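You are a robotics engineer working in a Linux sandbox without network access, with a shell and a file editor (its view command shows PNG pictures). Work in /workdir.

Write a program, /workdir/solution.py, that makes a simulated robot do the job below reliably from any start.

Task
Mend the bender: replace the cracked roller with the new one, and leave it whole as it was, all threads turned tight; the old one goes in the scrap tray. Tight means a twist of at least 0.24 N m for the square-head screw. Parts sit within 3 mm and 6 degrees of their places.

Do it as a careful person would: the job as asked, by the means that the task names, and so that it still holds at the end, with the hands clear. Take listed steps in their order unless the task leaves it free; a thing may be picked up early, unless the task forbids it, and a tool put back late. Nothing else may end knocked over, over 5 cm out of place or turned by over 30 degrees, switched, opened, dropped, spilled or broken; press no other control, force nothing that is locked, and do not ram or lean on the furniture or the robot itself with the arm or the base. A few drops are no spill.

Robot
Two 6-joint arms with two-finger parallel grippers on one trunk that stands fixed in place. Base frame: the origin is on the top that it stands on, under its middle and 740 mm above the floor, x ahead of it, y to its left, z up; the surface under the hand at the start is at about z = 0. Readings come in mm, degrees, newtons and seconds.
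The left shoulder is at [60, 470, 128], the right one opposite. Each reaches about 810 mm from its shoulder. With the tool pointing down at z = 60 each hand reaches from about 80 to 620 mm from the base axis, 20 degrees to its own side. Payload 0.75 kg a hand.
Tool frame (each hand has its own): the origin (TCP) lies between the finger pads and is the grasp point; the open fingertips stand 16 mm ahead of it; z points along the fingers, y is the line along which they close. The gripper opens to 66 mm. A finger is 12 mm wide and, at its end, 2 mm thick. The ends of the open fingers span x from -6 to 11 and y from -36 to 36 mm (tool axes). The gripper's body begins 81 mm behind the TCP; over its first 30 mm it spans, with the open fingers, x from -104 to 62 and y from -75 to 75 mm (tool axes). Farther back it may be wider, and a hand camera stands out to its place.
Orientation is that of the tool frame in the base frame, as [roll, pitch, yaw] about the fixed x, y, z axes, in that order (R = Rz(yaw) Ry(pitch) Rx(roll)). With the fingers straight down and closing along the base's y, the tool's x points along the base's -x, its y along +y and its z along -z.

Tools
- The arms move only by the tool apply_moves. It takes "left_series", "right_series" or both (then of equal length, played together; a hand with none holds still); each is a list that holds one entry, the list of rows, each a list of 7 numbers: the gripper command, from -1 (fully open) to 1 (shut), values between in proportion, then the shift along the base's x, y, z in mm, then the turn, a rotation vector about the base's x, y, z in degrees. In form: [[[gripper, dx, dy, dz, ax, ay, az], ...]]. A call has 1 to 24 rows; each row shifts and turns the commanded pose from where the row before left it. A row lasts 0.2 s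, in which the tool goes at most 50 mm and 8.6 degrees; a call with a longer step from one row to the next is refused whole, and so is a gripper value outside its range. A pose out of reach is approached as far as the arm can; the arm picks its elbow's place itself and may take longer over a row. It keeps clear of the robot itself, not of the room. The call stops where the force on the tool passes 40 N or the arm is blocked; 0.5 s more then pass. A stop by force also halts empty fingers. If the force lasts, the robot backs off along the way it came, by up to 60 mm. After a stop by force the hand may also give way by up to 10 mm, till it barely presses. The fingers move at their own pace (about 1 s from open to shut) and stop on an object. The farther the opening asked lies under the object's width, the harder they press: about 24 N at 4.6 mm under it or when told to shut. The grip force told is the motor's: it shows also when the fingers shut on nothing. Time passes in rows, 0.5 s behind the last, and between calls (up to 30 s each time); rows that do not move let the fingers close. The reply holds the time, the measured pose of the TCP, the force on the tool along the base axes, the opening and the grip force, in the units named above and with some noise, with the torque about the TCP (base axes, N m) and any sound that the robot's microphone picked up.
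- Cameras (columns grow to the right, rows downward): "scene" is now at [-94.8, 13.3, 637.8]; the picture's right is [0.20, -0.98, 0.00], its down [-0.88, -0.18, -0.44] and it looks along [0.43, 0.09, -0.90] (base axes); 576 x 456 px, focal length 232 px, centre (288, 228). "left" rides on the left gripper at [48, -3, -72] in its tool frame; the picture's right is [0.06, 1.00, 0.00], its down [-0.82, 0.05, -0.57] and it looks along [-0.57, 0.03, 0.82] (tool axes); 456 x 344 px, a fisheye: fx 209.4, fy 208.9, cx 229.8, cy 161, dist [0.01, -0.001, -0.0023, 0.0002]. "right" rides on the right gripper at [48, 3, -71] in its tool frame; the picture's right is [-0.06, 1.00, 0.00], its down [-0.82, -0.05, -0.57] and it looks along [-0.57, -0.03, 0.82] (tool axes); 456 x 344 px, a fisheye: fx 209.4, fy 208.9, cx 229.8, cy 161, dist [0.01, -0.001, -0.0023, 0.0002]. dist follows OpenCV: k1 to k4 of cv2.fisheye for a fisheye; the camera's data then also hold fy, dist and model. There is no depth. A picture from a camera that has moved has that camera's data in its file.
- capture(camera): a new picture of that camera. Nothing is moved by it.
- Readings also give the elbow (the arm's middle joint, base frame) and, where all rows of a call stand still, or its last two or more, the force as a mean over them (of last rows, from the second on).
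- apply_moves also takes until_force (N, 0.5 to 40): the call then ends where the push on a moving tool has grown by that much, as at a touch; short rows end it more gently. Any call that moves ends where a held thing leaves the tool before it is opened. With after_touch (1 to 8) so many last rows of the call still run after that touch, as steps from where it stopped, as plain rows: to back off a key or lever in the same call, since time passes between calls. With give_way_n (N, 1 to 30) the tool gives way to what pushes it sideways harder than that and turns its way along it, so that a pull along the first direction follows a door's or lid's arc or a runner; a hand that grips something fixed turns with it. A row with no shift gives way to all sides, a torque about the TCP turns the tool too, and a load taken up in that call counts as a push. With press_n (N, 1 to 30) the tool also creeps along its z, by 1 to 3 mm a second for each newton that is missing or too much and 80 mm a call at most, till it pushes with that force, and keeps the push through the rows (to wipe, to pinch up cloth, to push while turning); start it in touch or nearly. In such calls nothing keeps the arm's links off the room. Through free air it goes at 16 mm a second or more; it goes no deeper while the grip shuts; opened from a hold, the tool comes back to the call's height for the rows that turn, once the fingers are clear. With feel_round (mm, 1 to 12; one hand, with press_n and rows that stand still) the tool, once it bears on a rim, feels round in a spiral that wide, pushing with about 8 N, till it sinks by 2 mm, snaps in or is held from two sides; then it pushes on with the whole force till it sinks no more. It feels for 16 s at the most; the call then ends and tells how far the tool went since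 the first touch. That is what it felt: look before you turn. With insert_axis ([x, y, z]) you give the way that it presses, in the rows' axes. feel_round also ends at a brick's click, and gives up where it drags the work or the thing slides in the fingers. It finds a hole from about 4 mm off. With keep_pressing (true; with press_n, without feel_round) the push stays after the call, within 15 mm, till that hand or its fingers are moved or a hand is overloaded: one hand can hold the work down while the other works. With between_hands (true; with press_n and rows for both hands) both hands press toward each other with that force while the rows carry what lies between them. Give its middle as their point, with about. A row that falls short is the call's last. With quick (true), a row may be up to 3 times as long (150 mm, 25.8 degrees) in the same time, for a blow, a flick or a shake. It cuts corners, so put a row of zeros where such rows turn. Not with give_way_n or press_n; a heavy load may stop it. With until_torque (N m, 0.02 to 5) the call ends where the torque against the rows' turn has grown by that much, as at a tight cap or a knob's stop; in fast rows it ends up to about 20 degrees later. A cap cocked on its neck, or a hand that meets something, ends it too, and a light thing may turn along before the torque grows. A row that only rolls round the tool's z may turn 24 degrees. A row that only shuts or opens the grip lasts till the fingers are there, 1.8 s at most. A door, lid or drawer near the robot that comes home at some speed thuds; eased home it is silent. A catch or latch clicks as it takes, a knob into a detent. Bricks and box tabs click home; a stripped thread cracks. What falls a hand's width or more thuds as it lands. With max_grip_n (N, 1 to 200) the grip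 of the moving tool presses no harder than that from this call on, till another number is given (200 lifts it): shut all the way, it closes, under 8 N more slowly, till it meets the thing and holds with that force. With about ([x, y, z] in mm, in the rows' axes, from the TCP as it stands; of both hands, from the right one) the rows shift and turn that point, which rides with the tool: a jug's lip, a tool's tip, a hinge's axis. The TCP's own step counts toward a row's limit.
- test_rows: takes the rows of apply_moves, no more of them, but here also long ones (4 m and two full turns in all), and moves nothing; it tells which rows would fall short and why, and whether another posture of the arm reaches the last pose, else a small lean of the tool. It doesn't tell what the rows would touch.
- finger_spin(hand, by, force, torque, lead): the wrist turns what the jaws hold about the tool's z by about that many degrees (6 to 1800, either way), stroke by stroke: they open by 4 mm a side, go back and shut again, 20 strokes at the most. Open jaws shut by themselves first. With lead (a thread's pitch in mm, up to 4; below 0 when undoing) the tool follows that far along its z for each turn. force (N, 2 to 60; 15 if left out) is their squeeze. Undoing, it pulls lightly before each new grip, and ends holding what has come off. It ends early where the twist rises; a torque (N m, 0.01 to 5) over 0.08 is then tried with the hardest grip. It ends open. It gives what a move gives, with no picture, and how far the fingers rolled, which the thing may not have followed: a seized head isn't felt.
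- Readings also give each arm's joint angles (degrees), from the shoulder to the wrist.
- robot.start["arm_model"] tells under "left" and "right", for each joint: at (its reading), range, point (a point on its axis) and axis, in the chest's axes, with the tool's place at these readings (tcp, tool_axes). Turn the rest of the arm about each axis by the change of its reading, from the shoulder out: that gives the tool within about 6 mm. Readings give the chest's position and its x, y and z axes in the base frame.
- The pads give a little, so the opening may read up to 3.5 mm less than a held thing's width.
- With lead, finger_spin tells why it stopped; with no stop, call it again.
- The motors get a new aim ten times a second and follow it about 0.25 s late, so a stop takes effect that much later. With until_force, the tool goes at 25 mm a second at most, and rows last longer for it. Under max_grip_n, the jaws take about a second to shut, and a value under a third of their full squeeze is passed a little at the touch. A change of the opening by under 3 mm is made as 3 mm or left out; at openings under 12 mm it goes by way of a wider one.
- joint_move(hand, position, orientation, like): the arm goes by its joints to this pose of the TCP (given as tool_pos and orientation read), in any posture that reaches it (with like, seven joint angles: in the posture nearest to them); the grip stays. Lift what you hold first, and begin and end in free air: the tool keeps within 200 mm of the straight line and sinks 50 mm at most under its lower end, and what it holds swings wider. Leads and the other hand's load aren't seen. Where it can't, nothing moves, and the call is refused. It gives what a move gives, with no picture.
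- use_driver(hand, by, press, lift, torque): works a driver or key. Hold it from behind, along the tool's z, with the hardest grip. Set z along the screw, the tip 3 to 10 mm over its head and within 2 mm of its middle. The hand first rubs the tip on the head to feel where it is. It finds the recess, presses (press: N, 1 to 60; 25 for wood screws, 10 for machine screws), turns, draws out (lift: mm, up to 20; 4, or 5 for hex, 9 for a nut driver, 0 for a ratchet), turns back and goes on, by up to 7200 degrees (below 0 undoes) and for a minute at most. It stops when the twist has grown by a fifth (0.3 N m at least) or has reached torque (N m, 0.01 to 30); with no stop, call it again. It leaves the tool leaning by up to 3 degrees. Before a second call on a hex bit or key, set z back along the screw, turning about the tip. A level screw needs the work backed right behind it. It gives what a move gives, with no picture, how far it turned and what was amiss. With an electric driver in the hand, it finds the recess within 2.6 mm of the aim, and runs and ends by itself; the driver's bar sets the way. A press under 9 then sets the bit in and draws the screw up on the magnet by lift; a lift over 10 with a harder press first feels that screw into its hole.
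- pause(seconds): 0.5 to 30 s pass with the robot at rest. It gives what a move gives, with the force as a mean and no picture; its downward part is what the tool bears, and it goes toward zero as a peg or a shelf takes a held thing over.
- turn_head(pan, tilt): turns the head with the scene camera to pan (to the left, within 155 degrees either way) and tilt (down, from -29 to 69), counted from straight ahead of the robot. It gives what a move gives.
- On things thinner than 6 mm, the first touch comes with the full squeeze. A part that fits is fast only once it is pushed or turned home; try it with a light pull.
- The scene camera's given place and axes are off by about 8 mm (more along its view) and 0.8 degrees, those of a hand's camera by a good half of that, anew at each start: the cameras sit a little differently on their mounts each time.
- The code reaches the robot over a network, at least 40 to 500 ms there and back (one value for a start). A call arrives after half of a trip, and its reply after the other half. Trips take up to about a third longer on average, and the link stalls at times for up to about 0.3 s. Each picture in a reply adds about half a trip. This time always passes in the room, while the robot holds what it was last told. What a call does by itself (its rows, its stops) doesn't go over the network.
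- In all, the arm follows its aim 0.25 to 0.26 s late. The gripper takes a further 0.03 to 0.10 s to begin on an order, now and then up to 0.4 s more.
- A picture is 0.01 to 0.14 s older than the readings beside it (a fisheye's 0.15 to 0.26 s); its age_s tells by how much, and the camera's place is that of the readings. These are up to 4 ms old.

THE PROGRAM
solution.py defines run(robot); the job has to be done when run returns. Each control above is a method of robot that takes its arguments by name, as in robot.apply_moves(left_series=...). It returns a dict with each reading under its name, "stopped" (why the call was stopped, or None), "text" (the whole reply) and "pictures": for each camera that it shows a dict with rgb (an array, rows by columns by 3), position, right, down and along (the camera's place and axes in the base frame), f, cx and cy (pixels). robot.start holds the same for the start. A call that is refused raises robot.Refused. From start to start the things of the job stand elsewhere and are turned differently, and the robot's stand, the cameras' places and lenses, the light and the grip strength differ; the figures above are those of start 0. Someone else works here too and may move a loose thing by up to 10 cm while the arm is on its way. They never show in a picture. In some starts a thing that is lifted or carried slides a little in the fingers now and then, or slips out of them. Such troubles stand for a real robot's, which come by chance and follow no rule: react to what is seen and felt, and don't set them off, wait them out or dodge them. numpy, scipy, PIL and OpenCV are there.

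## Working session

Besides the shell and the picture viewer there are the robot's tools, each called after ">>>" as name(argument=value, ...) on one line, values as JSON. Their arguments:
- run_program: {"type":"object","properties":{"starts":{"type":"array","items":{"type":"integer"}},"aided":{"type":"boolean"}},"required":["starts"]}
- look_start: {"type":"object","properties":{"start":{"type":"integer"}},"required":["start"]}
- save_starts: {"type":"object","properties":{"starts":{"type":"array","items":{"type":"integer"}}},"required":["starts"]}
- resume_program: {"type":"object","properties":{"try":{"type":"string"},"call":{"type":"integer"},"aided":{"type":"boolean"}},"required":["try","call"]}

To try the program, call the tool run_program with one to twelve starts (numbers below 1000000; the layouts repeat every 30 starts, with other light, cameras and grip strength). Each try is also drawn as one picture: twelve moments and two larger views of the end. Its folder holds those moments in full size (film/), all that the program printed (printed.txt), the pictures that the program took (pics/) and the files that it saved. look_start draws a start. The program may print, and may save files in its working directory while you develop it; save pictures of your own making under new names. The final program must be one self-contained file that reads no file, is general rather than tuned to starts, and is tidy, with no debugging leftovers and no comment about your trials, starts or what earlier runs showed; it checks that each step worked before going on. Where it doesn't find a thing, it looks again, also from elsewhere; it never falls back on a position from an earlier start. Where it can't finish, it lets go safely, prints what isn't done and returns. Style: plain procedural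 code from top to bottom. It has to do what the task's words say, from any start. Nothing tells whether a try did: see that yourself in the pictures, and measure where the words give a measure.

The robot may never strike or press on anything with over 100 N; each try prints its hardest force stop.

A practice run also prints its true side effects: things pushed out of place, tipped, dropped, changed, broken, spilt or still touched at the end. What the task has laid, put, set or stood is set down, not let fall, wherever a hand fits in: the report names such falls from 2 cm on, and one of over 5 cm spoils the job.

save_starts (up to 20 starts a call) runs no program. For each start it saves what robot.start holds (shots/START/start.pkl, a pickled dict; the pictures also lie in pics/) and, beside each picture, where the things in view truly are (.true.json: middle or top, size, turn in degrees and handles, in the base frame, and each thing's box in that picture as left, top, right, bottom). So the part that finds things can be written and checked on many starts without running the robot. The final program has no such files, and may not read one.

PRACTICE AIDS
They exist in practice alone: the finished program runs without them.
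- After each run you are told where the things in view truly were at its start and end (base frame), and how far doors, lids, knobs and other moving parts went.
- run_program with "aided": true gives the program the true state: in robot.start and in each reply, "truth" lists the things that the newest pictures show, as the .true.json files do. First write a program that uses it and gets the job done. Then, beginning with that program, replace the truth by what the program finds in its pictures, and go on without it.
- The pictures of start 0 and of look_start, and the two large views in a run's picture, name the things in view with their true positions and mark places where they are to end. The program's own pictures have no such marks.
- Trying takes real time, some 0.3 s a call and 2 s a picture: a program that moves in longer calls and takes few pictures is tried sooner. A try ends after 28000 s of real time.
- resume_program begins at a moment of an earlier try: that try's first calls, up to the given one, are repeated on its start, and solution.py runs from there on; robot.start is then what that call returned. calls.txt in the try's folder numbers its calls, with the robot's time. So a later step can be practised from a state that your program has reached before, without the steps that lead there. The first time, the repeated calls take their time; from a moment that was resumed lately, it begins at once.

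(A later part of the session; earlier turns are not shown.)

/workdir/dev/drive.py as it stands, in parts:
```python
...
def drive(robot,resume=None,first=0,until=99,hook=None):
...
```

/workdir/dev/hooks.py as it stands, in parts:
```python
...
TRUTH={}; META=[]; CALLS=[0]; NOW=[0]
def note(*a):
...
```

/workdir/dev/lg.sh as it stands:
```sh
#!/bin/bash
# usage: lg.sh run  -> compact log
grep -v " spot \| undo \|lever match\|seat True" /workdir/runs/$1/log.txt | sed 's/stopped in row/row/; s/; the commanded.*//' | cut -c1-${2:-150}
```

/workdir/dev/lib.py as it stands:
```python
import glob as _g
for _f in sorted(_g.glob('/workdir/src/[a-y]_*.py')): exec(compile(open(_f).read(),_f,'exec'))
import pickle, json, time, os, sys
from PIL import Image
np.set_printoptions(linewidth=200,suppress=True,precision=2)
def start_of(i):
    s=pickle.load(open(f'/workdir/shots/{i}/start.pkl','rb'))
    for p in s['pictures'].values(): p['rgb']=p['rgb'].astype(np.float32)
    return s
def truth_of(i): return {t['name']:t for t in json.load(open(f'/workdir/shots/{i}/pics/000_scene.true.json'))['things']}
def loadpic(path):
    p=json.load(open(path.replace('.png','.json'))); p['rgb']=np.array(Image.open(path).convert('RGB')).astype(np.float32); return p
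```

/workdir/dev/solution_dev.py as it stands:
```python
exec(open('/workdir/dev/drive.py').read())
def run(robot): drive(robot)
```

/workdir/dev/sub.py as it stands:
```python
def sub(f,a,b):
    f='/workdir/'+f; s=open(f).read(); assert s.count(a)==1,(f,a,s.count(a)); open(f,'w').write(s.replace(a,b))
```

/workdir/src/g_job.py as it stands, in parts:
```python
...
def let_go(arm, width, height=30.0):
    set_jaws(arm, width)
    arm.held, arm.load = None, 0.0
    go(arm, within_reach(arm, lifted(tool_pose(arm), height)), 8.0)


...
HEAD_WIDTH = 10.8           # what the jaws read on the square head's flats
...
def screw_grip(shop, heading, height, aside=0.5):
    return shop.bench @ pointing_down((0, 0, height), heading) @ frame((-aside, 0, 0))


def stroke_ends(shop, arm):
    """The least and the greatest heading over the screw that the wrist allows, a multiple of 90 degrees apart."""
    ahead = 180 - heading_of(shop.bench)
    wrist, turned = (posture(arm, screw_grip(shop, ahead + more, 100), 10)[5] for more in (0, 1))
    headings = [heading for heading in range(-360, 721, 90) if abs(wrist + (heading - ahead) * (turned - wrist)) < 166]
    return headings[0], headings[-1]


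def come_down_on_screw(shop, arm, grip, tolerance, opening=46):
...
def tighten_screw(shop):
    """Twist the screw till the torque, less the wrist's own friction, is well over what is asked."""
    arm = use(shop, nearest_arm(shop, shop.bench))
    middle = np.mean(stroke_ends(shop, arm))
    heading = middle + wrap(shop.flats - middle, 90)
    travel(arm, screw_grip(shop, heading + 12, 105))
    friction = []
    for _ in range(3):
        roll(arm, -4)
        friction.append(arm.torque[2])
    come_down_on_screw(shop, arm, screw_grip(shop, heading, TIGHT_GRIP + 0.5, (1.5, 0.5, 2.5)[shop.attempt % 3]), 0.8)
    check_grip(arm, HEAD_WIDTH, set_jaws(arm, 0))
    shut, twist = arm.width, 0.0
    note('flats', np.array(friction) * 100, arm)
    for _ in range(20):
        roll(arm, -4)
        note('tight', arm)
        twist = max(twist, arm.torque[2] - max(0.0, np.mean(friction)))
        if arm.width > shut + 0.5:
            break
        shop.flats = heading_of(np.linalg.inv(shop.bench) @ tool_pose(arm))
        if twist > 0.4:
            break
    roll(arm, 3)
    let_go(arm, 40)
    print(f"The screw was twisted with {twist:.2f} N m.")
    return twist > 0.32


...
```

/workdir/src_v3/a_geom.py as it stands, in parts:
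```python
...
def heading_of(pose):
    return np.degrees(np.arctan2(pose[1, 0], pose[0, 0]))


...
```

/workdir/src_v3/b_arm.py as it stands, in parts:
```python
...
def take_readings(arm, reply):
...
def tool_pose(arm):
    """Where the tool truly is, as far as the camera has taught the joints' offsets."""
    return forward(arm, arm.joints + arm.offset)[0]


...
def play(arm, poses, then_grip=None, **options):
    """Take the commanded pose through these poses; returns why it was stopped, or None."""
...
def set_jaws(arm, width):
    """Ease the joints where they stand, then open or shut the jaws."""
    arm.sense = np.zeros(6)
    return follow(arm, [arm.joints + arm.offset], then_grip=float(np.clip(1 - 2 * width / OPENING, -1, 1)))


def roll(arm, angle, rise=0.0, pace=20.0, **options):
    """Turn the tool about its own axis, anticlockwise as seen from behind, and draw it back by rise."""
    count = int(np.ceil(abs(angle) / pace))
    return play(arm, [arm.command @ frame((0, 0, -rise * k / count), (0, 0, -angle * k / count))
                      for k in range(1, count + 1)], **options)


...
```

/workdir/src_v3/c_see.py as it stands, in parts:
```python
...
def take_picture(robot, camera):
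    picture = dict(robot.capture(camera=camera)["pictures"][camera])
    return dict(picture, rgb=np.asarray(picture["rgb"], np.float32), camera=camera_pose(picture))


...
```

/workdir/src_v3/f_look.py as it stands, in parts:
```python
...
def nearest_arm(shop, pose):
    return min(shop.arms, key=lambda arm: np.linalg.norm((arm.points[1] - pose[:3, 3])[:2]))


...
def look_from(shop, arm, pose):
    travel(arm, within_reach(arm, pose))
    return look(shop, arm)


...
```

View /workdir/pics/v1.png

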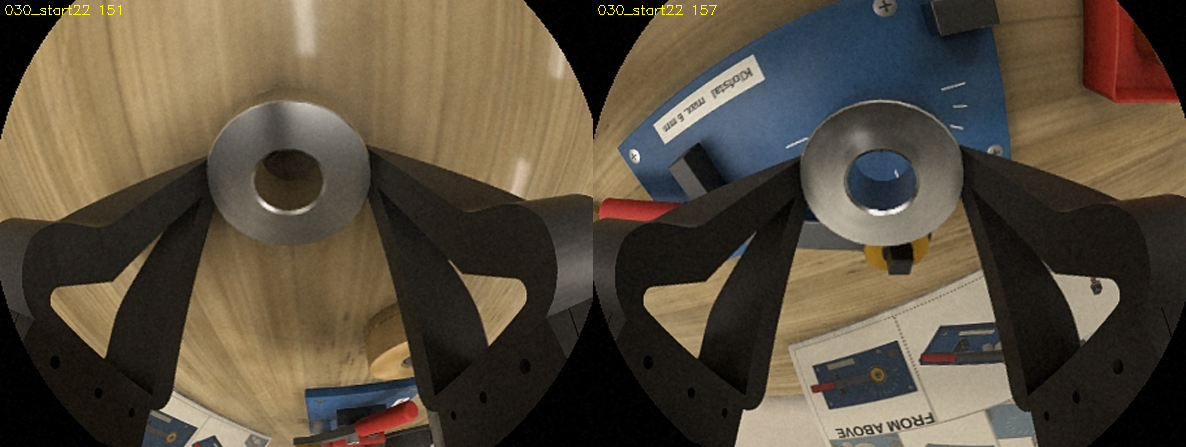

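```bash
cd /workdir && dev/lg.sh 031_start19 140 | grep -v "see lever\|look n\| in [0-9]"
```

```text
#137 0s SNAP 4
#146 244s  see new [ -14.8 -275.6   -1.7] 0.86 0.79 err [-4.8  0.5 -1.7] tilt 0.9/0
#149 247s  see new [ -14.6 -276.2    0.4] 0.73 0.74 err [-4.5 -0.2  0.4] tilt 0.3/0
#156 258s  see new [ -15.5 -277.7    0.8] 0.59 0.81 err [-4.3 -1.6  0.8] tilt 0.8/0
#161 267s  see new [ 3.5  3.2 60.2] 0.60 0.67 err [1.7 0.1 2.2] tilt 1.0/0
#164 271s  see new [-0.1 -1.7 50.8] 0.62 0.74 err [1.2 0.4 1.8] tilt 1.6/1
#164 271s hover [-0.1 -1.7 -4.2] [-0.4  1.6  0. ]
#167 274s  see new [ 0.2 -1.1 52.6] 0.62 0.73 err [ 1.2 -0.1  1.6] tilt 0.1/1
#167 274s hover [ 0.2 -1.1 -2.4] [-0.1  0.1  0. ]
#170 278s  see new [ 0.2 -0.4 56.4] 0.60 0.72 err [ 1.2 -0.3  2.4] tilt 0.3/1
#170 278s hover [ 0.2 -0.4  1.4] [-0.3  0.   0. ]
#171 280s slide [ 1.   0.5 34.7] [right [306.1  46.4  67.7] z[ 2. -1.] h-15 F[5. 8. 2.] M0.00 w49.8]
#172 282s slide [ 1.4  0.3 30.3] [right [306.7  46.1  63.4] z[ 1.6 -0.9] h-15 F[-4. -7. -2.] M-0.01 w49.8]
#175 284s  see new [ 1.3  0.2 40.8] 0.65 0.68 err [1.1 0.2 2.8] tilt 0.9/1
#175 284s mouth [ 1.3  0.2 28.8] [right [306.1  46.2  61.4] z[ 1.8 -1. ] h-15 F[-4. -8. -3.] M0.01 w49.8]
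#176 286s seat [1.3 0.4 3.4] [right [306.4  46.3  36. ] z[ 1.3 -0.7] h-15 F[ 0. -1. -1.] M0.01 w49.8]
#177 288s seat [1.6 0.8 2.2] [right [306.6  46.5  34.8] z[ 1.3 -0.3] h-15 F[-3. -8.  2.] M0.03 w49.8]
#181 292s  see new [ 1.1  0.4 14.6] 0.75 0.84 err [0.9 0.4 2.6] tilt 1.0/0
#181 292s SNAP 5
#192 312s  see disc [ 68.3 -15.3  -0.6] 0.57 0.54 err [-0.7 -0.3  0.9] tilt 0.0/1 screw [-1.  0.  4.] 1
#208 331s hover [1.  0.2 3. ] [ 0.4 -0.2 -0.1]
#211 335s hover [0.5 0.3 0.4] [-0.1  0.  -0.1]
#212 337s slide [ 0.6 -0.5  0.6] [right [309.9 -16.9  54.4] z[ 0.1 -0.3] h-89 F[ 0.  2. -3.] M0.02 w21.8]
#213 338s slide [0.7 0.6 0.4] [right [310.2 -15.7  54.4] z[-0.1 -0.5] h-89 F[ -4. -12.  -4.] M0.06 w21.8]
#214 339s slide [-0.  -0.3  0.7] [right [309.3 -17.   54.2] z[0.1 0. ] h-89 F[ 6. 12. -3.] M-0.10 w21.8]
#215 340s slide [-0.  -0.3  1. ] [right [309.3 -17.   54.5] z[0.1 0. ] h-89 F[-2. -5. -6.] M0.00 w21.8]
#227 358s  see disc [ 0.5  1.4 -0.4] 0.54 0.69 err [ 0.5  0.5 -0.9] tilt 0.1/0 screw [ 0. -1.  9.] 0
#227 358s SNAP 6
#232 368s  see disc [ 0.8  0.1 -0. ] 0.55 0.96 err [ 0.8 -0.9 -0.5] tilt 0.0/0 screw [ 0. -1.  9.] 0
#260 409s flats [left [308.9  45.1  81.7] z[-0.  -0.3] h-179 F[ 2. -3. -0.] M-0.01 w10.9]
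#269 424s flats [left [309.6  45.5  81.6] z[0.3 0.1] h-90 F[ 3. -4.  1.] M-0.01 w10.9]
#302 516s STOP apply_moves row 8 (left hand): the torque grew by the amount asked
#304 519s SNAP 7
#323 546s flats [4. 0. 3.] [left [309.5  45.3  77. ] z[-0.2  0.1] h96 F[0. 0. 0.] M-0.02 w10.9]
#324 547s tight [left [309.4  45.3  77. ] z[-0.2  0.1] h93 F[ 1.  1. -0.] M0.17 w10.9]
#325 548s tight [left [309.4  45.4  77. ] z[-0.2  0.1] h89 F[0. 1. 0.] M0.22 w10.9]
#326 549s tight [left [309.3  45.4  77. ] z[-0.3  0.2] h85 F[0. 1. 1.] M0.21 w11.1]
#327 550s tight [left [309.2  45.4  77. ] z[-0.2  0.1] h81 F[-1.  2.  1.] M0.30 w11.1]
#328 550s tight [left [309.2  45.5  77.1] z[-0.3  0.2] h77 F[-1.  5. -1.] M0.31 w11.3]
#329 552s tight [left [309.2  45.8  77.1] z[-0.3  0.3] h73 F[ 0.  1. -0.] M0.27 w12.0]
#364 602s flats [-2.  2.  0.] [left [309.9  45.   77.1] z[0.2 0.4] h168 F[ 2.  1. -0.] M0.15 w11.3]
#365 603s tight [left [309.9  45.   77.1] z[-0.   0.3] h165 F[-0.  1. -1.] M0.34 w11.5]
#366 604s tight [left [309.5  44.9  77.1] z[-0.1  0.3] h161 F[-1.  2.  1.] M0.32 w12.2]
#369 608s SNAP 8
#372 612s free [left [309.8  45.  104.9] z[0.1 0.2] h156 F[0. 0. 2.] M-0.01 w39.7]
#373 613s free [left [309.7  44.6 103. ] z[-0.1  0.2] h159 F[ 0. -2.  2.] M-0.03 w39.7]
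#374 614s free [left [309.2  45.2 100.9] z[-0.1  0.2] h162 F[ 1. -3.  2.] M0.00 w39.7]
#375 615s free [left [309.2  45.3 100.4] z[-0.1  0.2] h165 F[ 0. -1.  2.] M0.01 w39.7]
#384 625s back [left [309.6  45.2  75.6] z[ 0.2 -0.1] h167 F[ 3. -4.  0.] M0.07 w11.1] [305.0, 45.0, 55.0] yaw -11.0 tilt 0
#387 627s back [left [309.6  45.3  75.7] z[ 0.2 -0.1] h169 F[ 1. -2. -0.] M-0.03 w10.9] [305.0, 45.0, 55.0] yaw -11.0 tilt 0
#390 630s back [left [309.6  45.4  75.7] z[ 0.3 -0.1] h170 F[-2.  3. -3.] M-0.16 w10.9] [305.0, 45.0, 55.0] yaw -11.0 tilt 0
#393 632s back [left [309.7  45.4  75.7] z[ 0.3 -0. ] h172 F[ 2. -2.  2.] M-0.16 w11.1] [305.0, 45.0, 55.0] yaw -10.0 tilt 0
#396 634s back [left [309.7  45.5  75.7] z[ 0.2 -0.1] h174 F[-0.  1. -0.] M-0.18 w11.1] [305.0, 45.0, 55.0] yaw -8.0 tilt 0
#399 637s back [left [309.6  45.6  75.7] z[ 0.2 -0. ] h176 F[-0.  2. -0.] M-0.18 w11.1] [305.0, 45.0, 55.0] yaw -6.0 tilt 0
#402 639s back [left [309.6  45.7  75.7] z[ 0.2 -0. ] h178 F[ 2. -2.  0.] M-0.11 w11.1] [305.0, 45.0, 55.0] yaw -4.0 tilt 0
#405 641s back [left [309.6  45.8  75.8] z[0.3 0. ] h-179 F[-1.  1. -3.] M-0.15 w11.1] [305.0, 45.0, 55.0] yaw -2.0 tilt 0
#408 644s back [left [309.6  45.9  75.8] z[0.3 0. ] h-177 F[-1. -0. -1.] M-0.13 w11.1] [305.0, 45.0, 55.0] yaw 0.0 tilt 0
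#411 646s back [left [309.6  45.9  75.8] z[ 0.3 -0. ] h-175 F[ 1. -2.  0.] M-0.08 w11.1] [305.0, 45.0, 55.0] yaw 2.0 tilt 0
#414 649s back [left [309.6  46.   75.8] z[ 0.2 -0. ] h-173 F[-1. -0. -1.] M-0.07 w11.1] [305.0, 45.0, 55.0] yaw 5.0 tilt 0
#417 651s back [left [309.6  46.1  75.8] z[ 0.3 -0. ] h-171 F[-0. -0. -1.] M-0.08 w11.1] [305.0, 45.0, 55.0] yaw 7.0 tilt 0
#420 653s back [left [309.6  46.2  75.9] z[0.2 0. ] h-169 F[-1.  2. -1.] M-0.08 w11.1] [305.0, 45.0, 55.0] yaw 9.0 tilt 0
#423 656s back [left [309.6  46.3  75.9] z[0.3 0. ] h-167 F[-1.  2. -0.] M-0.02 w11.1] [305.0, 45.0, 55.0] yaw 11.0 tilt 0
#426 658s back [left [309.5  46.3  75.9] z[0.2 0. ] h-165 F[-2.  3.  0.] M-0.08 w11.1] [305.0, 45.0, 55.0] yaw 13.0 tilt 0
#429 660s back [left [309.4  46.3  75.9] z[0.3 0. ] h-163 F[-1.  1.  0.] M-0.06 w11.1] [305.0, 45.0, 55.0] yaw 15.0 tilt 0
#432 663s back [left [309.4  46.4  75.9] z[0.2 0. ] h-161 F[-4.  7.  0.] M-0.06 w11.1] [305.0, 45.0, 55.0] yaw 18.0 tilt 0
#435 665s back [left [309.4  46.5  75.9] z[0.3 0.1] h-159 F[-3.  5. -0.] M-0.03 w11.1] [305.0, 45.0, 55.0] yaw 20.0 tilt 0
#438 667s back [left [309.3  46.5  75.9] z[0.2 0.1] h-157 F[-1.  1. -0.] M-0.08 w10.9] [305.0, 45.0, 55.0] yaw 22.0 tilt 0
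#441 670s back [left [309.3  46.6  75.9] z[0.2 0.1] h-155 F[-1.  1. -0.] M-0.02 w10.9] [305.0, 45.0, 55.0] yaw 24.0 tilt 0
#445 678s END
```

```bash
cd /workdir && grep "SNAP 1" runs/030_start19/log.txt; cat >> dev/drive.py <<'E'
def mz(arm,n=4):
    t=[arm.torque[2]]
    for _ in range(n):
        r=arm.robot.pause(seconds=0.5); take_readings(arm,r); t.append(arm.torque[2])
    return np.array(t),r
def curve(shop):
    arm = use(shop, nearest_arm(shop, shop.bench))
    heading = np.mean(stroke_ends(shop, arm)); heading=90*round(heading/90)
    look_from(shop,arm, screw_grip(shop, heading, 125))
    for d in (-3,-3,3,3,3,-3):
        roll(arm, d); t,r=mz(arm); note('free',d,t*100,round(t.mean(),3))
    note(list(r.keys())); note(r['text'])
    come_down_on_screw(shop, arm, screw_grip(shop, heading, TIGHT_GRIP + 0.5, 1.5), 0.8)
    set_jaws(arm, 0)
    for d in [-2]*16+[2]*20:
        roll(arm, d); t,r=mz(arm); take_picture(shop.robot,'scene'); note(d,f'{t.mean():.3f} {t.std():.3f} h {heading_of(tool_pose(arm)):.1f} w {arm.width}',r[arm.name+'_gripper_force'],TRUTH['square-head screw']['yaw'],TRUTH['cover disc']['yaw'])
    let_go(arm,40); return True
E
cat > solution.py <<'E'
exec(open('/workdir/dev/drive.py').read())
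STEPS[1]=('curve',curve,1)
def run(robot): drive(robot,resume='030_start19',first=1,until=2)
E
```

```text
#21 29s SNAP 1
```

>>> resume_program(try="030_start19", call=21, aided=true)

```text
start 19: the program ran to its end; ended at 307 s after 265 calls; force stops 0; side effects: none; picture: runs/032_start19/film.png
truly, at the start (base frame, mm): new roller middle [295.0, -231.0, 11.0], turned -179.0 degrees; bending lever middle [305.0, -50.0, 32.0], turned -90.0 degrees; cover disc middle [305.0, 45.0, 51.0], turned -90.0 degrees; square-head screw middle [305.0, 45.0, 55.0], turned -90.0 degrees; cracked roller middle [305.0, 45.0, 23.0], turned -90.0 degrees; bender scrap top [421.0, 279.0, 4.0], turned -91.0 degrees; box key middle [404.0, -265.0, 63.0], turned -112.0 degrees; key stand middle [404.0, -265.0, 14.0], turned -112.0 degrees; scrap tray middle [421.0, 279.0, 18.0], turned -91.0 degrees; leaflet middle [633.0, 26.0, 133.0], turned -93.0 degrees
truly, at the end (base frame, mm): new roller middle [295.0, -231.0, 11.0], turned -179.0 degrees; bending lever middle [305.0, -50.0, 32.0], turned -90.0 degrees; cover disc middle [305.0, 45.0, 51.0], turned -90.0 degrees; square-head screw middle [305.0, 45.0, 55.0], turned -84.0 degrees; cracked roller middle [305.0, 45.0, 23.0], turned -90.0 degrees; bender scrap top [421.0, 279.0, 4.0], turned -91.0 degrees; box key middle [404.0, -265.0, 63.0], turned -112.0 degrees; key stand middle [404.0, -265.0, 14.0], turned -112.0 degrees; scrap tray middle [421.0, 279.0, 18.0], turned -91.0 degrees
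```

```bash
cd /workdir && cut -c1-900 runs/032_start19/log.txt
```

```text
#21 0s SNAP 1
#29 37s free -3 [-1. -2.  2.  3.  4.] 0.012
#34 43s free -3 [3. 1. 5. 7. 5.] 0.042
#39 49s free 3 [ 0. -4. -1.  0.  0.] -0.01
#44 54s free 3 [ 2. -3.  0. -3.  2.] -0.004
#49 60s free 3 [1. 1. 1. 0. 2.] 0.01
#54 66s free -3 [ 1. -1.  3.  0. -2.] 0.002
#54 66s ['stopped', 'text', 'time_s', 'left_tool_pos', 'left_orientation', 'left_ft_force', 'left_mean force', 'left_ft_torque', 'left_gripper_width', 'left_gripper_force', 'left_joint angles', 'left_elbow', 'right_tool_pos', 'right_orientation', 'right_ft_force', 'right_mean force', 'right_ft_torque', 'right_gripper_width', 'right_gripper_force', 'right_joint angles', 'right_elbow', 'chest position', 'chest axes', 'head pan, tilt', 'truth', 'pictures']
#54 66s time_s: 65.6
left_tool_pos: [309.6, 42.3, 117.5]
left_orientation: [177.3, 3.0, 179.7]
left_ft_force: [-0.5, 2.9, 0.3]
left_mean force: [-1.49, 2.38, -0.42]
left_ft_torque: [-0.07, -0.1, -0.02]
left_gripper_width: 65.9
left_gripper_force: 0.1
left_joint angles: [61.3, 29.9, 0.0, 68.0, -3.9, 83.1, 61.6]
left_elbow: [156.8, 293.0, 358.1]
right_tool_pos: [226.9, -401.5, 237.9]
right_orientation: [-179.8, -1.1, 178.1]
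right_ft_force: [1.1, 0.1, 0.1]
right_mean force: [0.84, 0.26, 0.08]
right_ft_torque: [-0.01, -0.01, 0.0]
right_gripper_width: 65.9
right_gripper_force: 0.1
right_joint angles: [22.1, -33.2, 0.0, 118.2, 0.2, 96.2, 24.0]
right_elbow: [-46.1, -513.0, 412.0]
chest position: [0.0, -0.1, 128.0]
chest axes: [[1.0, 0.0, 0.0], [0.0, 1.0, 0.0], [0.0, 0.0, 1.0]]
head pan, tilt: [0.0, 66.0]
#72 92s -2 0.124 0.036 h 179.0 w 10.9 21.9 -91.0 -90.0
#78 98s -2 0.104 0.036 h 176.8 w 10.9 22.2 -93.0 -90.0
#84 104s -2 0.172 0.049 h 174.8 w 10.9 22.3 -95.0 -90.0
#90 110s -2 0.126 0.065 h 172.6 w 11.1 22.2 -97.0 -90.0
#96 116s -2 0.190 0.054 h 171.2 w 11.1 22.6 -98.0 -90.0
#102 122s -2 0.206 0.033 h 169.0 w 11.1 22.6 -99.0 -90.0
#108 128s -2 0.186 0.076 h 167.0 w 11.1 21.9 -101.0 -90.0
#114 134s -2 0.222 0.084 h 165.2 w 11.3 22.1 -102.0 -90.0
#120 140s -2 0.260 0.070 h 163.3 w 11.3 22.1 -103.0 -90.0
#126 145s -2 0.258 0.058 h 161.2 w 11.5 21.9 -105.0 -90.0
#132 151s -2 0.274 0.039 h 159.4 w 11.8 21.8 -105.0 -90.0
#138 157s -2 0.210 0.042 h 157.2 w 12.0 21.7 -106.0 -90.0
#144 163s -2 0.242 0.046 h 155.4 w 12.2 22.3 -107.0 -90.0
#150 169s -2 0.266 0.041 h 153.2 w 12.4 22.8 -108.0 -90.0
#156 175s -2 0.262 0.040 h 151.5 w 12.6 21.5 -109.0 -90.0
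#162 181s -2 0.228 0.023 h 149.1 w 12.8 21.9 -109.0 -90.0
#168 187s 2 0.116 0.022 h 150.3 w 12.6 22.1 -109.0 -90.0
#174 192s 2 0.120 0.020 h 152.6 w 12.2 22.2 -110.0 -90.0
#180 198s 2 0.146 0.024 h 154.4 w 11.8 22.3 -110.0 -90.0
#186 204s 2 0.148 0.029 h 156.4 w 11.3 22.4 -110.0 -90.0
#192 210s 2 0.068 0.013 h 158.3 w 11.1 21.9 -110.0 -90.0
#198 216s 2 -0.018 0.037 h 159.9 w 10.9 21.9 -110.0 -90.0
#204 222s 2 -0.088 0.055 h 161.8 w 10.9 21.3 -110.0 -90.0
#210 228s 2 -0.158 0.079 h 163.6 w 11.1 22.3 -109.0 -90.0
#216 234s 2 -0.180 0.068 h 165.3 w 11.1 22.1 -108.0 -90.0
#222 240s 2 -0.194 0.061 h 167.5 w 11.3 21.6 -107.0 -90.0
#228 246s 2 -0.208 0.069 h 169.0 w 11.3 22.0 -106.0 -90.0
#234 252s 2 -0.178 0.043 h 171.2 w 11.5 22.0 -104.0 -90.0
#240 258s 2 -0.218 0.038 h 173.1 w 11.5 22.4 -103.0 -90.0
#246 263s 2 -0.200 0.055 h 175.2 w 11.5 22.0 -102.0 -90.0
#252 269s 2 -0.182 0.045 h 177.3 w 11.5 21.7 -99.0 -90.0
#258 275s 2 -0.160 0.023 h 179.5 w 11.5 22.7 -96.0 -90.0
#264 281s 2 -0.130 0.040 h -178.3 w 11.3 22.7 -92.0 -90.0
#270 287s 2 -0.122 0.032 h -176.4 w 11.1 21.8 -89.0 -90.0
#276 293s 2 -0.096 0.051 h -174.4 w 11.1 22.1 -87.0 -90.0
#282 299s 2 -0.046 0.023 h -172.1 w 11.1 22.1 -84.0 -90.0
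#286 307s END
```

```bash
cd /workdir && python3 - <<'E'
exec(open('dev/sub.py').read())
sub('dev/drive.py',"""    for d in (-3,-3,3,3,3,-3):
        roll(arm, d); t,r=mz(arm); note('free',d,t*100,round(t.mean(),3))
    note(list(r.keys())); note(r['text'])
""","""    for d in (-4,-4,4,4):
        roll(arm, d); t,r=mz(arm); note('free',d,t*100,round(t.mean(),3))
""")
sub('dev/drive.py',"""    for d in [-2]*16+[2]*20:
        roll(arm, d); t,r=mz(arm); take_picture(shop.robot,'scene'); note(d,f'{t.mean():.3f} {t.std():.3f} h {heading_of(tool_pose(arm)):.1f} w {arm.width}',r[arm.name+'_gripper_force'],TRUTH['square-head screw']['yaw'],TRUTH['cover disc']['yaw'])
""","""    for d in [-4]*6+[4]*10+[-4]*10:
        roll(arm, d); h=heading_of(tool_pose(arm)); w=arm.width; t,r=mz(arm,7); take_picture(shop.robot,'scene'); note(d,t*100,f'h {h:.1f} {heading_of(tool_pose(arm)):.1f} w {w} {arm.width}',TRUTH['square-head screw']['yaw'])
""")
E
```

```text
(no output)
```

>>> resume_program(try="030_start19", call=21, aided=true)

```text
start 19: the program ran to its end; ended at 341 s after 280 calls; force stops 0; side effects: none; picture: runs/033_start19/film.png
truly, at the start (base frame, mm): new roller middle [295.0, -231.0, 11.0], turned -179.0 degrees; bending lever middle [305.0, -50.0, 32.0], turned -90.0 degrees; cover disc middle [305.0, 45.0, 51.0], turned -90.0 degrees; square-head screw middle [305.0, 45.0, 55.0], turned -90.0 degrees; cracked roller middle [305.0, 45.0, 23.0], turned -90.0 degrees; bender scrap top [421.0, 279.0, 4.0], turned -91.0 degrees; box key middle [404.0, -265.0, 63.0], turned -112.0 degrees; key stand middle [404.0, -265.0, 14.0], turned -112.0 degrees; scrap tray middle [421.0, 279.0, 18.0], turned -91.0 degrees; leaflet middle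 [633.0, 26.0, 133.0], turned -93.0 degrees
truly, at the end (base frame, mm): new roller middle [295.0, -231.0, 11.0], turned -179.0 degrees; bending lever middle [305.0, -50.0, 32.0], turned -90.0 degrees; cover disc middle [305.0, 45.0, 51.0], turned -91.0 degrees; square-head screw middle [305.0, 45.0, 55.0], turned -106.0 degrees; cracked roller middle [305.0, 45.0, 23.0], turned -90.0 degrees; bender scrap top [421.0, 279.0, 4.0], turned -91.0 degrees; box key middle [404.0, -265.0, 63.0], turned -112.0 degrees; key stand middle [404.0, -265.0, 14.0], turned -112.0 degrees; scrap tray middle [421.0, 279.0, 18.0], turned -91.0 degrees
```

```bash
cd /workdir && cut -c1-200 runs/033_start19/log.txt
```

```text
#21 0s SNAP 1
#29 38s free -4 [ 2. -2. -1.  2. -1.] 0.0
#34 43s free -4 [ 1. -2.  2. -1.  4.] 0.008
#39 49s free 4 [ 0. -4.  0. -2.  0.] -0.012
#44 54s free 4 [ 2. -2. -5. -4. -2.] -0.022
#72 95s -4 [20. 13. 12.  8. 11.  6.  9.  9.] h 177.4 176.7 w 10.9 10.9 -93.0
#81 105s -4 [23. 15.  9.  6.  8.  6.  7.  6.] h 173.6 172.9 w 11.1 11.1 -96.0
#90 114s -4 [34. 16. 12. 15. 10. 11. 14. 11.] h 169.7 168.8 w 11.1 11.1 -100.0
#99 124s -4 [34. 29. 26. 22. 20. 19. 17. 15.] h 166.0 165.0 w 11.3 11.1 -103.0
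#108 133s -4 [34. 24. 18. 18. 19. 17. 15. 19.] h 161.8 161.2 w 11.5 11.8 -105.0
#117 143s -4 [36. 26. 27. 21. 21. 21. 23. 20.] h 158.2 157.5 w 12.0 12.2 -106.0
#126 152s 4 [17. 20. 17. 14. 17. 14. 13. 16.] h 160.6 160.9 w 11.5 11.3 -107.0
#135 162s 4 [-8. -4. -5. -3. -2. -5. -6. -4.] h 163.5 163.9 w 10.9 10.9 -106.0
#144 171s 4 [-34. -25. -15. -11. -11. -10. -12. -11.] h 166.6 167.8 w 11.1 11.1 -105.0
#153 181s 4 [-31. -22. -18. -17. -13. -15. -10. -15.] h 170.5 171.6 w 11.1 11.1 -101.0
#162 190s 4 [-24. -14. -10. -11. -13.  -5.  -7.  -6.] h 175.0 175.8 w 11.1 11.1 -96.0
#171 200s 4 [-15. -10.  -7.  -3.  -3.  -6.  -4.  -4.] h 179.5 -180.0 w 11.1 11.1 -91.0
#180 209s 4 [-12.  -5.  -5.  -8.  -6.  -3.  -2.  -3.] h -176.4 -176.0 w 11.1 10.9 -87.0
#189 219s 4 [-12.  -5.  -6.  -6.  -8. -10.  -8.  -5.] h -172.6 -172.1 w 10.9 10.9 -83.0
#198 228s 4 [-4. -4. -8. -3. -7. -4. -4. -6.] h -168.3 -168.0 w 10.9 10.9 -79.0
#207 238s 4 [-9. -3. -4. -6. -3. -4. -3. -2.] h -164.1 -164.0 w 10.9 10.9 -75.0
#216 247s -4 [ 6.  5.  5.  1.  2.  2.  3. -1.] h -167.3 -167.6 w 10.9 10.9 -78.0
#225 257s -4 [13.  9.  2.  6.  3.  1.  5.  5.] h -170.7 -171.1 w 10.9 10.9 -81.0
#234 267s -4 [12.  9.  5.  3.  3.  6.  0.  5.] h -175.1 -175.5 w 10.9 10.9 -86.0
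#243 276s -4 [13.  7.  7.  2.  0.  5.  2.  5.] h -178.8 -179.2 w 10.9 10.9 -89.0
#252 286s -4 [19. 14. 14.  9.  9. 10.  7.  8.] h 177.5 176.7 w 10.9 10.9 -93.0
#261 296s -4 [26. 15. 13.  9. 12.  6.  4.  8.] h 173.8 172.9 w 11.1 11.1 -96.0
#270 305s -4 [33. 20. 18. 12. 11. 12. 13. 10.] h 169.8 168.9 w 11.1 11.1 -100.0
#279 314s -4 [42. 31. 25. 21. 18. 18. 14. 21.] h 166.2 165.0 w 11.3 11.3 -103.0
#288 324s -4 [35. 22. 17. 20. 17. 19. 22. 18.] h 161.9 161.3 w 11.8 11.5 -104.0
#297 333s -4 [38. 28. 21. 22. 21. 23. 22. 22.] h 158.2 157.4 w 12.2 12.0 -106.0
#301 341s END
```

```bash
cd /workdir && grep -rn "max_grip" --include=*.py . | cut -c1-200 | head; ls runs | tr '\n' ' '; grep -rn -i "grip\b\|gf\|G[0-9]" runs/01[0-9]*/printed.txt runs/01[0-9]*/log.txt 2>/dev/null | cut -c1-190 | awk 'NR%25==0' | head -30
```

```text
003_start0 004_start0 004_start9 005_start0 005_start4 005_start9 006_start9 007_start9 008_start0 008_start1 008_start2 008_start3 008_start4 008_start5 008_start6 008_start7 009_start7 010_start7 010_start9 011_start9 012_start9 013_start9 014_start9 015_start9 016_start9 017_start3 017_start9 018_start12 018_start2 019_start12 020_start0 021_start0 022_start1 022_start3 022_start6 022_start7 023_start1 024_start0 024_start3 024_start7 024_start9 025_start2 025_start4 025_start6 025_start7 026_start4 027_start10 027_start11 027_start12 027_start13 027_start14 027_start2 027_start5 027_start8 028_start11 029_start2 030_start15 030_start19 030_start20 030_start21 030_start22 030_start29 031_start19 032_start19 033_start19 
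```

```bash
cd /workdir && for r in 008_start7 008_start1 009_start7 010_start7 010_start9; do echo == $r; ls runs/$r | tr '\n' ' '; cat runs/$r/printed.txt runs/$r/log.txt 2>/dev/null | cut -c1-170 | awk 'NR<=4 || NR%9==0' | head -12; done
```

```text
== 008_start7
calls.txt film film.png pics printed.txt solution.py == 008_start1
calls.txt film film.png pics printed.txt solution.py == 009_start7
calls.txt film film.png pics printed.txt solution.py hi pos [258.57   1.32 171.26] z [ -1.4    1.38 -57.27] head 90.5 F [-3.78  9.04 -3.47] M [-0.09 -0.05  0.03] w 66.1
  place 0 [1.17 1.7  7.79] [-0.53  1.05 -0.29]
  place 1 [ 0.53  0.72 -0.94] [ 0.01 -0.09 -0.12]
  place 2 [-0.33  0.16  0.16] [ 0.07 -0.01  0.16]
  place 2 [ 0.71 -0.38  0.79] [-0.02  0.06 -0.05]
  place 1 [-1.03  0.18 -2.3 ] [ 0.1  -0.13  0.4 ]
  place 0 [0.36 0.41 0.22] [-0.05 -0.18  0.01]
  place 1 [-0.35  0.83 -1.64] [ 0.24  0.06 -0.17]
== 010_start7
calls.txt film film.png pics printed.txt solution.py A mean [-0.66 -0.46 -0.54  1.17  0.92 -0.79] std [0.03 0.04 0.14 0.07 0.06 0.13] xyz [0.34 0.47 0.6 ] drift [-0.1  0.1 -0.5]
C mean [-0.74 -0.38 -0.79  1.04  1.06 -0.98] std [0.07 0.22 0.4  0.14 0.22 0.12] xyz [0.62 0.82 0.5 ] drift [-0.3  0.1 -1. ]
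E mean [-0.66 -0.49 -0.53  1.09  0.92 -0.86] std [0.04 0.14 0.22 0.1  0.15 0.09] xyz [0.34 0.45 0.61] drift [-0.2  0.  -0.7]
F mean [-0.73 -0.41 -0.72  1.25  1.11 -0.89] std [0.05 0.17 0.28 0.07 0.21 0.18] xyz [0.37 0.4  0.96] drift [-0.4 -0.1 -0.8]
== 010_start9
calls.txt film film.png pics printed.txt solution.py A mean [-0.53 -0.63  0.13  1.08  0.56 -0.68] std [0.06 0.15 0.35 0.09 0.25 0.19] xyz [0.45 0.75 1.04] drift [-0.2  0.1 -0.5]
C mean [-0.22 -0.61  0.05  0.94  0.64 -0.34] std [0.14 0.13 0.28 0.11 0.2  0.22] xyz [1.13 0.77 1.03] drift [-0.6 -0.1 -0.9]
E mean [-0.55 -0.41 -0.47  0.96  1.02 -0.7 ] std [0.13 0.09 0.26 0.07 0.14 0.21] xyz [0.83 0.91 0.95] drift [-0.2  0.2 -0.6]
F mean [-0.55 -0.51 -0.28  1.    0.88 -0.59] std [0.15 0.17 0.18 0.06 0.19 0.19] xyz [1.12 0.8  1.26] drift [-0.3  0.2 -0.5]
```

```bash
cd /workdir; cat > solution.py <<'E'
exec(open('/workdir/dev/drive.py').read())
def gripf(shop):
    arm = use(shop, nearest_arm(shop, shop.bench))
    heading = np.mean(stroke_ends(shop, arm)); heading=90*round(heading/90)
    look_from(shop,arm, screw_grip(shop, heading, 125))
    come_down_on_screw(shop, arm, screw_grip(shop, heading, TIGHT_GRIP + 0.5, 1.5), 0.8)
    set_jaws(arm, 0)
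    f=lambda: arm.robot.pause(seconds=0.5)[arm.name+'_gripper_force']
    a=f(); play(arm,[arm.command]*2,max_grip_n=80); b=f(); play(arm,[arm.command]*2,max_grip_n=200); c=f()
    o=[]
    for _ in range(8):
        roll(arm,-4); o.append(f'{arm.torque[2]:.2f}/{arm.width}')
        if arm.width>12.5 or arm.torque[2]>0.5: break
    take_picture(shop.robot,'scene')
    print(arm.name,a,b,c,*o,TRUTH['square-head screw']['yaw'])
    return True
STEPS[1]=('curve',gripf,1)
def run(robot): drive(robot,until=2)
E
sed -i 's/^        for arm in shop.arms:\n            with suppress/XX/' dev/drive.py
```

```text
(no output)
```

>>> run_program(starts=[7,6,100,101,102,103,104,105], aided=true)

```text
start 7: the program ran to its end; ended at 60 s after 45 calls; force stops 0; side effects: none; picture: runs/034_start7/film.png
truly, at the start (base frame, mm): new roller middle [134.0, -153.0, 11.0], turned -30.0 degrees; bending lever middle [255.0, -100.0, 32.0], turned -90.0 degrees; cover disc middle [255.0, -5.0, 51.0], turned -90.0 degrees; square-head screw middle [255.0, -5.0, 55.0], turned -90.0 degrees; cracked roller middle [255.0, -5.0, 23.0], turned -90.0 degrees; bender scrap top [243.0, 267.0, 4.0], turned -75.0 degrees; box key middle [275.0, -282.0, 63.0], turned -119.0 degrees; leaflet middle [519.0, 47.0, 133.0], turned -97.0 degrees; scrap tray middle [243.0, 267.0, 18.0], turned -75.0 degrees; key stand middle [275.0, -282.0, 14.0], turned -119.0 degrees
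truly, at the end (base frame, mm): new roller middle [134.0, -153.0, 11.0], turned -30.0 degrees; bending lever middle [255.0, -100.0, 32.0], turned -90.0 degrees; cover disc middle [255.0, -5.0, 50.0], turned -90.0 degrees; square-head screw middle [255.0, -5.0, 55.0], turned -109.0 degrees; cracked roller middle [255.0, -5.0, 23.0], turned -90.0 degrees; bender scrap top [243.0, 267.0, 4.0], turned -75.0 degrees; scrap tray middle [243.0, 267.0, 18.0], turned -75.0 degrees; leaflet middle [519.0, 47.0, 133.0], turned -97.0 degrees; box key middle [275.0, -282.0, 63.0], turned -119.0 degrees; key stand middle [275.0, -282.0, 14.0], turned -119.0 degrees
right 31.9 31.4 32.7 0.20/10.9 0.28/10.9 0.35/10.9 0.41/10.9 0.48/11.2 0.56/11.2 -108.0

start 6: the program ran to its end; ended at 49 s after 43 calls; force stops 0; side effects: none; picture: runs/034_start6/film.png
truly, at the start (base frame, mm): new roller middle [66.0, -100.0, 11.0], turned -13.0 degrees; bending lever middle [305.0, -50.0, 32.0], turned -90.0 degrees; cover disc middle [305.0, 45.0, 51.0], turned -90.0 degrees; square-head screw middle [305.0, 45.0, 55.0], turned -90.0 degrees; cracked roller middle [305.0, 45.0, 23.0], turned -90.0 degrees; bender scrap top [433.0, 220.0, 4.0], turned -100.0 degrees; scrap tray middle [433.0, 220.0, 18.0], turned -100.0 degrees; box key middle [266.0, -319.0, 63.0], turned -113.0 degrees; leaflet middle [631.0, -122.0, 133.0], turned -79.0 degrees; key stand middle [266.0, -319.0, 14.0], turned -113.0 degrees
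truly, at the end (base frame, mm): new roller middle [66.0, -100.0, 11.0], turned -13.0 degrees; bending lever middle [305.0, -50.0, 32.0], turned -90.0 degrees; cover disc middle [305.0, 45.0, 50.0], turned -90.0 degrees; square-head screw middle [305.0, 45.0, 55.0], turned -108.0 degrees; cracked roller middle [305.0, 45.0, 23.0], turned -90.0 degrees; bender scrap top [433.0, 220.0, 4.0], turned -100.0 degrees; box key middle [266.0, -319.0, 63.0], turned -113.0 degrees; key stand middle [266.0, -319.0, 14.0], turned -113.0 degrees; scrap tray middle [433.0, 220.0, 18.0], turned -100.0 degrees; leaflet middle [631.0, -122.0, 133.0], turned -79.0 degrees
left 33.7 32.4 33.2 0.22/10.8 0.25/11.0 0.32/11.0 0.42/11.0 0.43/11.0 0.54/11.0 -108.0

start 100: the program ran to its end; ended at 55 s after 48 calls; force stops 0; side effects: none; picture: runs/034_start100/film.png
truly, at the start (base frame, mm): new roller middle [175.0, -208.0, 11.0], turned 84.0 degrees; bending lever middle [255.0, -50.0, 32.0], turned -90.0 degrees; cover disc middle [255.0, 45.0, 51.0], turned -90.0 degrees; square-head screw middle [255.0, 45.0, 55.0], turned -90.0 degrees; cracked roller middle [255.0, 45.0, 23.0], turned -90.0 degrees; bender scrap top [345.0, 264.0, 4.0], turned -55.0 degrees; box key middle [405.0, -187.0, 63.0], turned -81.0 degrees; key stand middle [405.0, -187.0, 14.0], turned -81.0 degrees; scrap tray middle [345.0, 264.0, 18.0], turned -55.0 degrees; leaflet middle [600.0, 51.0, 133.0], turned -88.0 degrees
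truly, at the end (base frame, mm): new roller middle [175.0, -208.0, 11.0], turned 84.0 degrees; bending lever middle [255.0, -50.0, 32.0], turned -90.0 degrees; cover disc middle [255.0, 45.0, 50.0], turned -90.0 degrees; square-head screw middle [255.0, 45.0, 55.0], turned -109.0 degrees; cracked roller middle [255.0, 45.0, 23.0], turned -90.0 degrees; bender scrap top [345.0, 264.0, 4.0], turned -55.0 degrees; scrap tray middle [345.0, 264.0, 18.0], turned -55.0 degrees; box key middle [405.0, -187.0, 63.0], turned -81.0 degrees; key stand middle [405.0, -187.0, 14.0], turned -81.0 degrees; leaflet middle [600.0, 51.0, 133.0], turned -88.0 degrees
left 32.9 32.5 33.1 0.16/10.9 0.25/10.9 0.33/10.9 0.36/10.9 0.44/10.9 0.50/11.2 0.48/11.8 0.48/12.6 -109.0

start 101: the program ran to its end; ended at 52 s after 45 calls; force stops 0; side effects: none; picture: runs/034_start101/film.png
truly, at the start (base frame, mm): new roller middle [96.0, -48.0, 11.0], turned -133.0 degrees; bending lever middle [305.0, 50.0, 32.0], turned -90.0 degrees; cover disc middle [305.0, 145.0, 51.0], turned -90.0 degrees; square-head screw middle [305.0, 145.0, 55.0], turned -90.0 degrees; cracked roller middle [305.0, 145.0, 23.0], turned -90.0 degrees; bender scrap top [384.0, 388.0, 4.0], turned -111.0 degrees; box key middle [377.0, -157.0, 63.0], turned -80.0 degrees; key stand middle [377.0, -157.0, 14.0], turned -80.0 degrees; scrap tray middle [384.0, 388.0, 18.0], turned -111.0 degrees; leaflet middle [639.0, -37.0, 133.0], turned -92.0 degrees
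truly, at the end (base frame, mm): new roller middle [96.0, -48.0, 11.0], turned -133.0 degrees; bending lever middle [305.0, 50.0, 32.0], turned -90.0 degrees; cover disc middle [305.0, 145.0, 50.0], turned -90.0 degrees; square-head screw middle [305.0, 145.0, 55.0], turned -108.0 degrees; cracked roller middle [305.0, 145.0, 23.0], turned -90.0 degrees; bender scrap top [384.0, 388.0, 4.0], turned -111.0 degrees; scrap tray middle [384.0, 388.0, 18.0], turned -111.0 degrees; box key middle [377.0, -157.0, 63.0], turned -80.0 degrees; key stand middle [377.0, -157.0, 14.0], turned -80.0 degrees; leaflet middle [639.0, -37.0, 133.0], turned -92.0 degrees
left 33.1 32.9 33.3 0.19/10.8 0.29/10.8 0.31/10.8 0.39/10.8 0.45/11.2 0.53/11.2 -108.0

start 102: the program ran to its end; ended at 83 s after 48 calls; force stops 0; side effects: none; picture: runs/034_start102/film.png
truly, at the start (base frame, mm): new roller middle [39.0, -188.0, 11.0], turned 19.0 degrees; bending lever middle [255.0, -100.0, 32.0], turned -90.0 degrees; cover disc middle [255.0, -5.0, 51.0], turned -90.0 degrees; square-head screw middle [255.0, -5.0, 55.0], turned -90.0 degrees; cracked roller middle [255.0, -5.0, 23.0], turned -90.0 degrees; bender scrap top [224.0, 222.0, 4.0], turned -109.0 degrees; box key middle [371.0, -332.0, 63.0], turned -57.0 degrees; scrap tray middle [224.0, 222.0, 18.0], turned -109.0 degrees; key stand middle [371.0, -332.0, 14.0], turned -57.0 degrees; leaflet middle [599.0, 23.0, 133.0], turned -94.0 degrees
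truly, at the end (base frame, mm): new roller middle [39.0, -188.0, 11.0], turned 19.0 degrees; bending lever middle [255.0, -100.0, 32.0], turned -90.0 degrees; cover disc middle [255.0, -5.0, 50.0], turned -90.0 degrees; square-head screw middle [255.0, -5.0, 55.0], turned -106.0 degrees; cracked roller middle [255.0, -5.0, 23.0], turned -90.0 degrees; bender scrap top [224.0, 222.0, 4.0], turned -109.0 degrees; scrap tray middle [224.0, 222.0, 18.0], turned -109.0 degrees; leaflet middle [599.0, 23.0, 133.0], turned -94.0 degrees; box key middle [371.0, -332.0, 63.0], turned -57.0 degrees; key stand middle [371.0, -332.0, 14.0], turned -57.0 degrees
right 28.9 29.1 29.3 0.22/11.0 0.28/11.0 0.35/11.0 0.39/11.2 0.42/11.2 0.39/11.9 0.39/12.4 0.38/13.0 -106.0

start 103: the program ran to its end; ended at 76 s after 59 calls; force stops 0; side effects: none; picture: runs/034_start103/film.png
truly, at the start (base frame, mm): new roller middle [122.0, 28.0, 11.0], turned 46.0 degrees; bending lever middle [255.0, -50.0, 32.0], turned -90.0 degrees; cover disc middle [255.0, 45.0, 51.0], turned -90.0 degrees; square-head screw middle [255.0, 45.0, 55.0], turned -90.0 degrees; cracked roller middle [255.0, 45.0, 23.0], turned -90.0 degrees; bender scrap top [234.0, 234.0, 4.0], turned -88.0 degrees; box key middle [323.0, -241.0, 63.0], turned -77.0 degrees; scrap tray middle [234.0, 234.0, 18.0], turned -88.0 degrees; leaflet middle [566.0, 56.0, 133.0], turned -98.0 degrees; key stand middle [323.0, -241.0, 14.0], turned -77.0 degrees
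truly, at the end (base frame, mm): new roller middle [122.0, 28.0, 11.0], turned 46.0 degrees; bending lever middle [255.0, -50.0, 32.0], turned -90.0 degrees; cover disc middle [255.0, 45.0, 50.0], turned -90.0 degrees; square-head screw middle [255.0, 45.0, 55.0], turned -108.0 degrees; cracked roller middle [255.0, 45.0, 23.0], turned -90.0 degrees; bender scrap top [234.0, 234.0, 4.0], turned -88.0 degrees; scrap tray middle [234.0, 234.0, 18.0], turned -88.0 degrees; box key middle [323.0, -241.0, 63.0], turned -77.0 degrees; key stand middle [323.0, -241.0, 14.0], turned -77.0 degrees; leaflet middle [566.0, 56.0, 133.0], turned -98.0 degrees
left 33.3 33.8 32.4 0.18/10.9 0.25/10.9 0.28/10.9 0.40/11.1 0.46/11.1 0.53/11.2 -107.0

start 104: the program ran to its end; ended at 61 s after 51 calls; force stops 0; side effects: none; picture: runs/034_start104/film.png
truly, at the start (base frame, mm): new roller middle [207.0, -261.0, 11.0], turned 39.0 degrees; bending lever middle [205.0, -50.0, 32.0], turned -90.0 degrees; cover disc middle [205.0, 45.0, 51.0], turned -90.0 degrees; square-head screw middle [205.0, 45.0, 55.0], turned -90.0 degrees; cracked roller middle [205.0, 45.0, 23.0], turned -90.0 degrees; bender scrap top [229.0, 317.0, 4.0], turned -80.0 degrees; box key middle [361.0, -253.0, 63.0], turned -69.0 degrees; key stand middle [361.0, -253.0, 14.0], turned -69.0 degrees; leaflet middle [532.0, 31.0, 133.0], turned -93.0 degrees; scrap tray middle [229.0, 317.0, 18.0], turned -80.0 degrees
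truly, at the end (base frame, mm): new roller middle [207.0, -261.0, 11.0], turned 39.0 degrees; bending lever middle [205.0, -50.0, 32.0], turned -90.0 degrees; cover disc middle [205.0, 45.0, 50.0], turned -90.0 degrees; square-head screw middle [205.0, 45.0, 55.0], turned -106.0 degrees; cracked roller middle [205.0, 45.0, 23.0], turned -90.0 degrees; bender scrap top [229.0, 317.0, 4.0], turned -80.0 degrees; box key middle [361.0, -253.0, 63.0], turned -69.0 degrees; key stand middle [361.0, -253.0, 14.0], turned -69.0 degrees; scrap tray middle [229.0, 317.0, 18.0], turned -80.0 degrees; leaflet middle [532.0, 31.0, 133.0], turned -93.0 degrees
left 27.4 27.1 27.4 0.20/10.9 0.26/10.9 0.33/11.1 0.41/11.1 0.46/11.2 0.39/11.7 0.41/12.6 -106.0

start 105: the program ran to its end; ended at 58 s after 43 calls; force stops 0; side effects: none; picture: runs/034_start105/film.png
truly, at the start (base frame, mm): new roller middle [300.0, -274.0, 11.0], turned 122.0 degrees; bending lever middle [305.0, -50.0, 32.0], turned -90.0 degrees; cover disc middle [305.0, 45.0, 51.0], turned -90.0 degrees; square-head screw middle [305.0, 45.0, 55.0], turned -90.0 degrees; cracked roller middle [305.0, 45.0, 23.0], turned -90.0 degrees; bender scrap top [411.0, 309.0, 4.0], turned -71.0 degrees; box key middle [409.0, -300.0, 63.0], turned -78.0 degrees; scrap tray middle [411.0, 309.0, 18.0], turned -71.0 degrees; key stand middle [409.0, -300.0, 14.0], turned -78.0 degrees; leaflet middle [612.0, -133.0, 133.0], turned -85.0 degrees
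truly, at the end (base frame, mm): new roller middle [300.0, -274.0, 11.0], turned 122.0 degrees; bending lever middle [305.0, -50.0, 32.0], turned -90.0 degrees; cover disc middle [305.0, 45.0, 50.0], turned -90.0 degrees; square-head screw middle [305.0, 45.0, 55.0], turned -108.0 degrees; cracked roller middle [305.0, 45.0, 23.0], turned -90.0 degrees; bender scrap top [411.0, 309.0, 4.0], turned -71.0 degrees; box key middle [409.0, -300.0, 63.0], turned -78.0 degrees; key stand middle [409.0, -300.0, 14.0], turned -78.0 degrees; scrap tray middle [411.0, 309.0, 18.0], turned -71.0 degrees; leaflet middle [612.0, -133.0, 133.0], turned -85.0 degrees
left 32.4 32.6 32.8 0.18/10.9 0.23/10.9 0.31/10.9 0.35/10.9 0.45/10.9 0.52/11.2 -107.0
```

```bash
cd /workdir && python3 - <<'E'
exec(open('dev/sub.py').read())
sub('src/g_job.py',"""        if arm.width > shut + 0.5:
            break
        shop.flats = heading_of(np.linalg.inv(shop.bench) @ tool_pose(arm))
        if twist > 0.4:
            break
""","""        if arm.width < HEAD_WIDTH + 0.7:
            shop.flats = heading_of(np.linalg.inv(shop.bench) @ tool_pose(arm))
        if twist > 0.42 or arm.width > HEAD_WIDTH + 1.6:        # the head's corners prise the jaws apart
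            break
""")
sub('src/g_job.py',"    shut, twist = arm.width, 0.0\n","    twist = 0.0\n")
sub('src/g_job.py',"return twist > 0.32","return twist > (0.36 if shop.attempt < 2 else 0.29)")
E
cp dev/solution_dev.py solution.py
```

```text
(no output)
```

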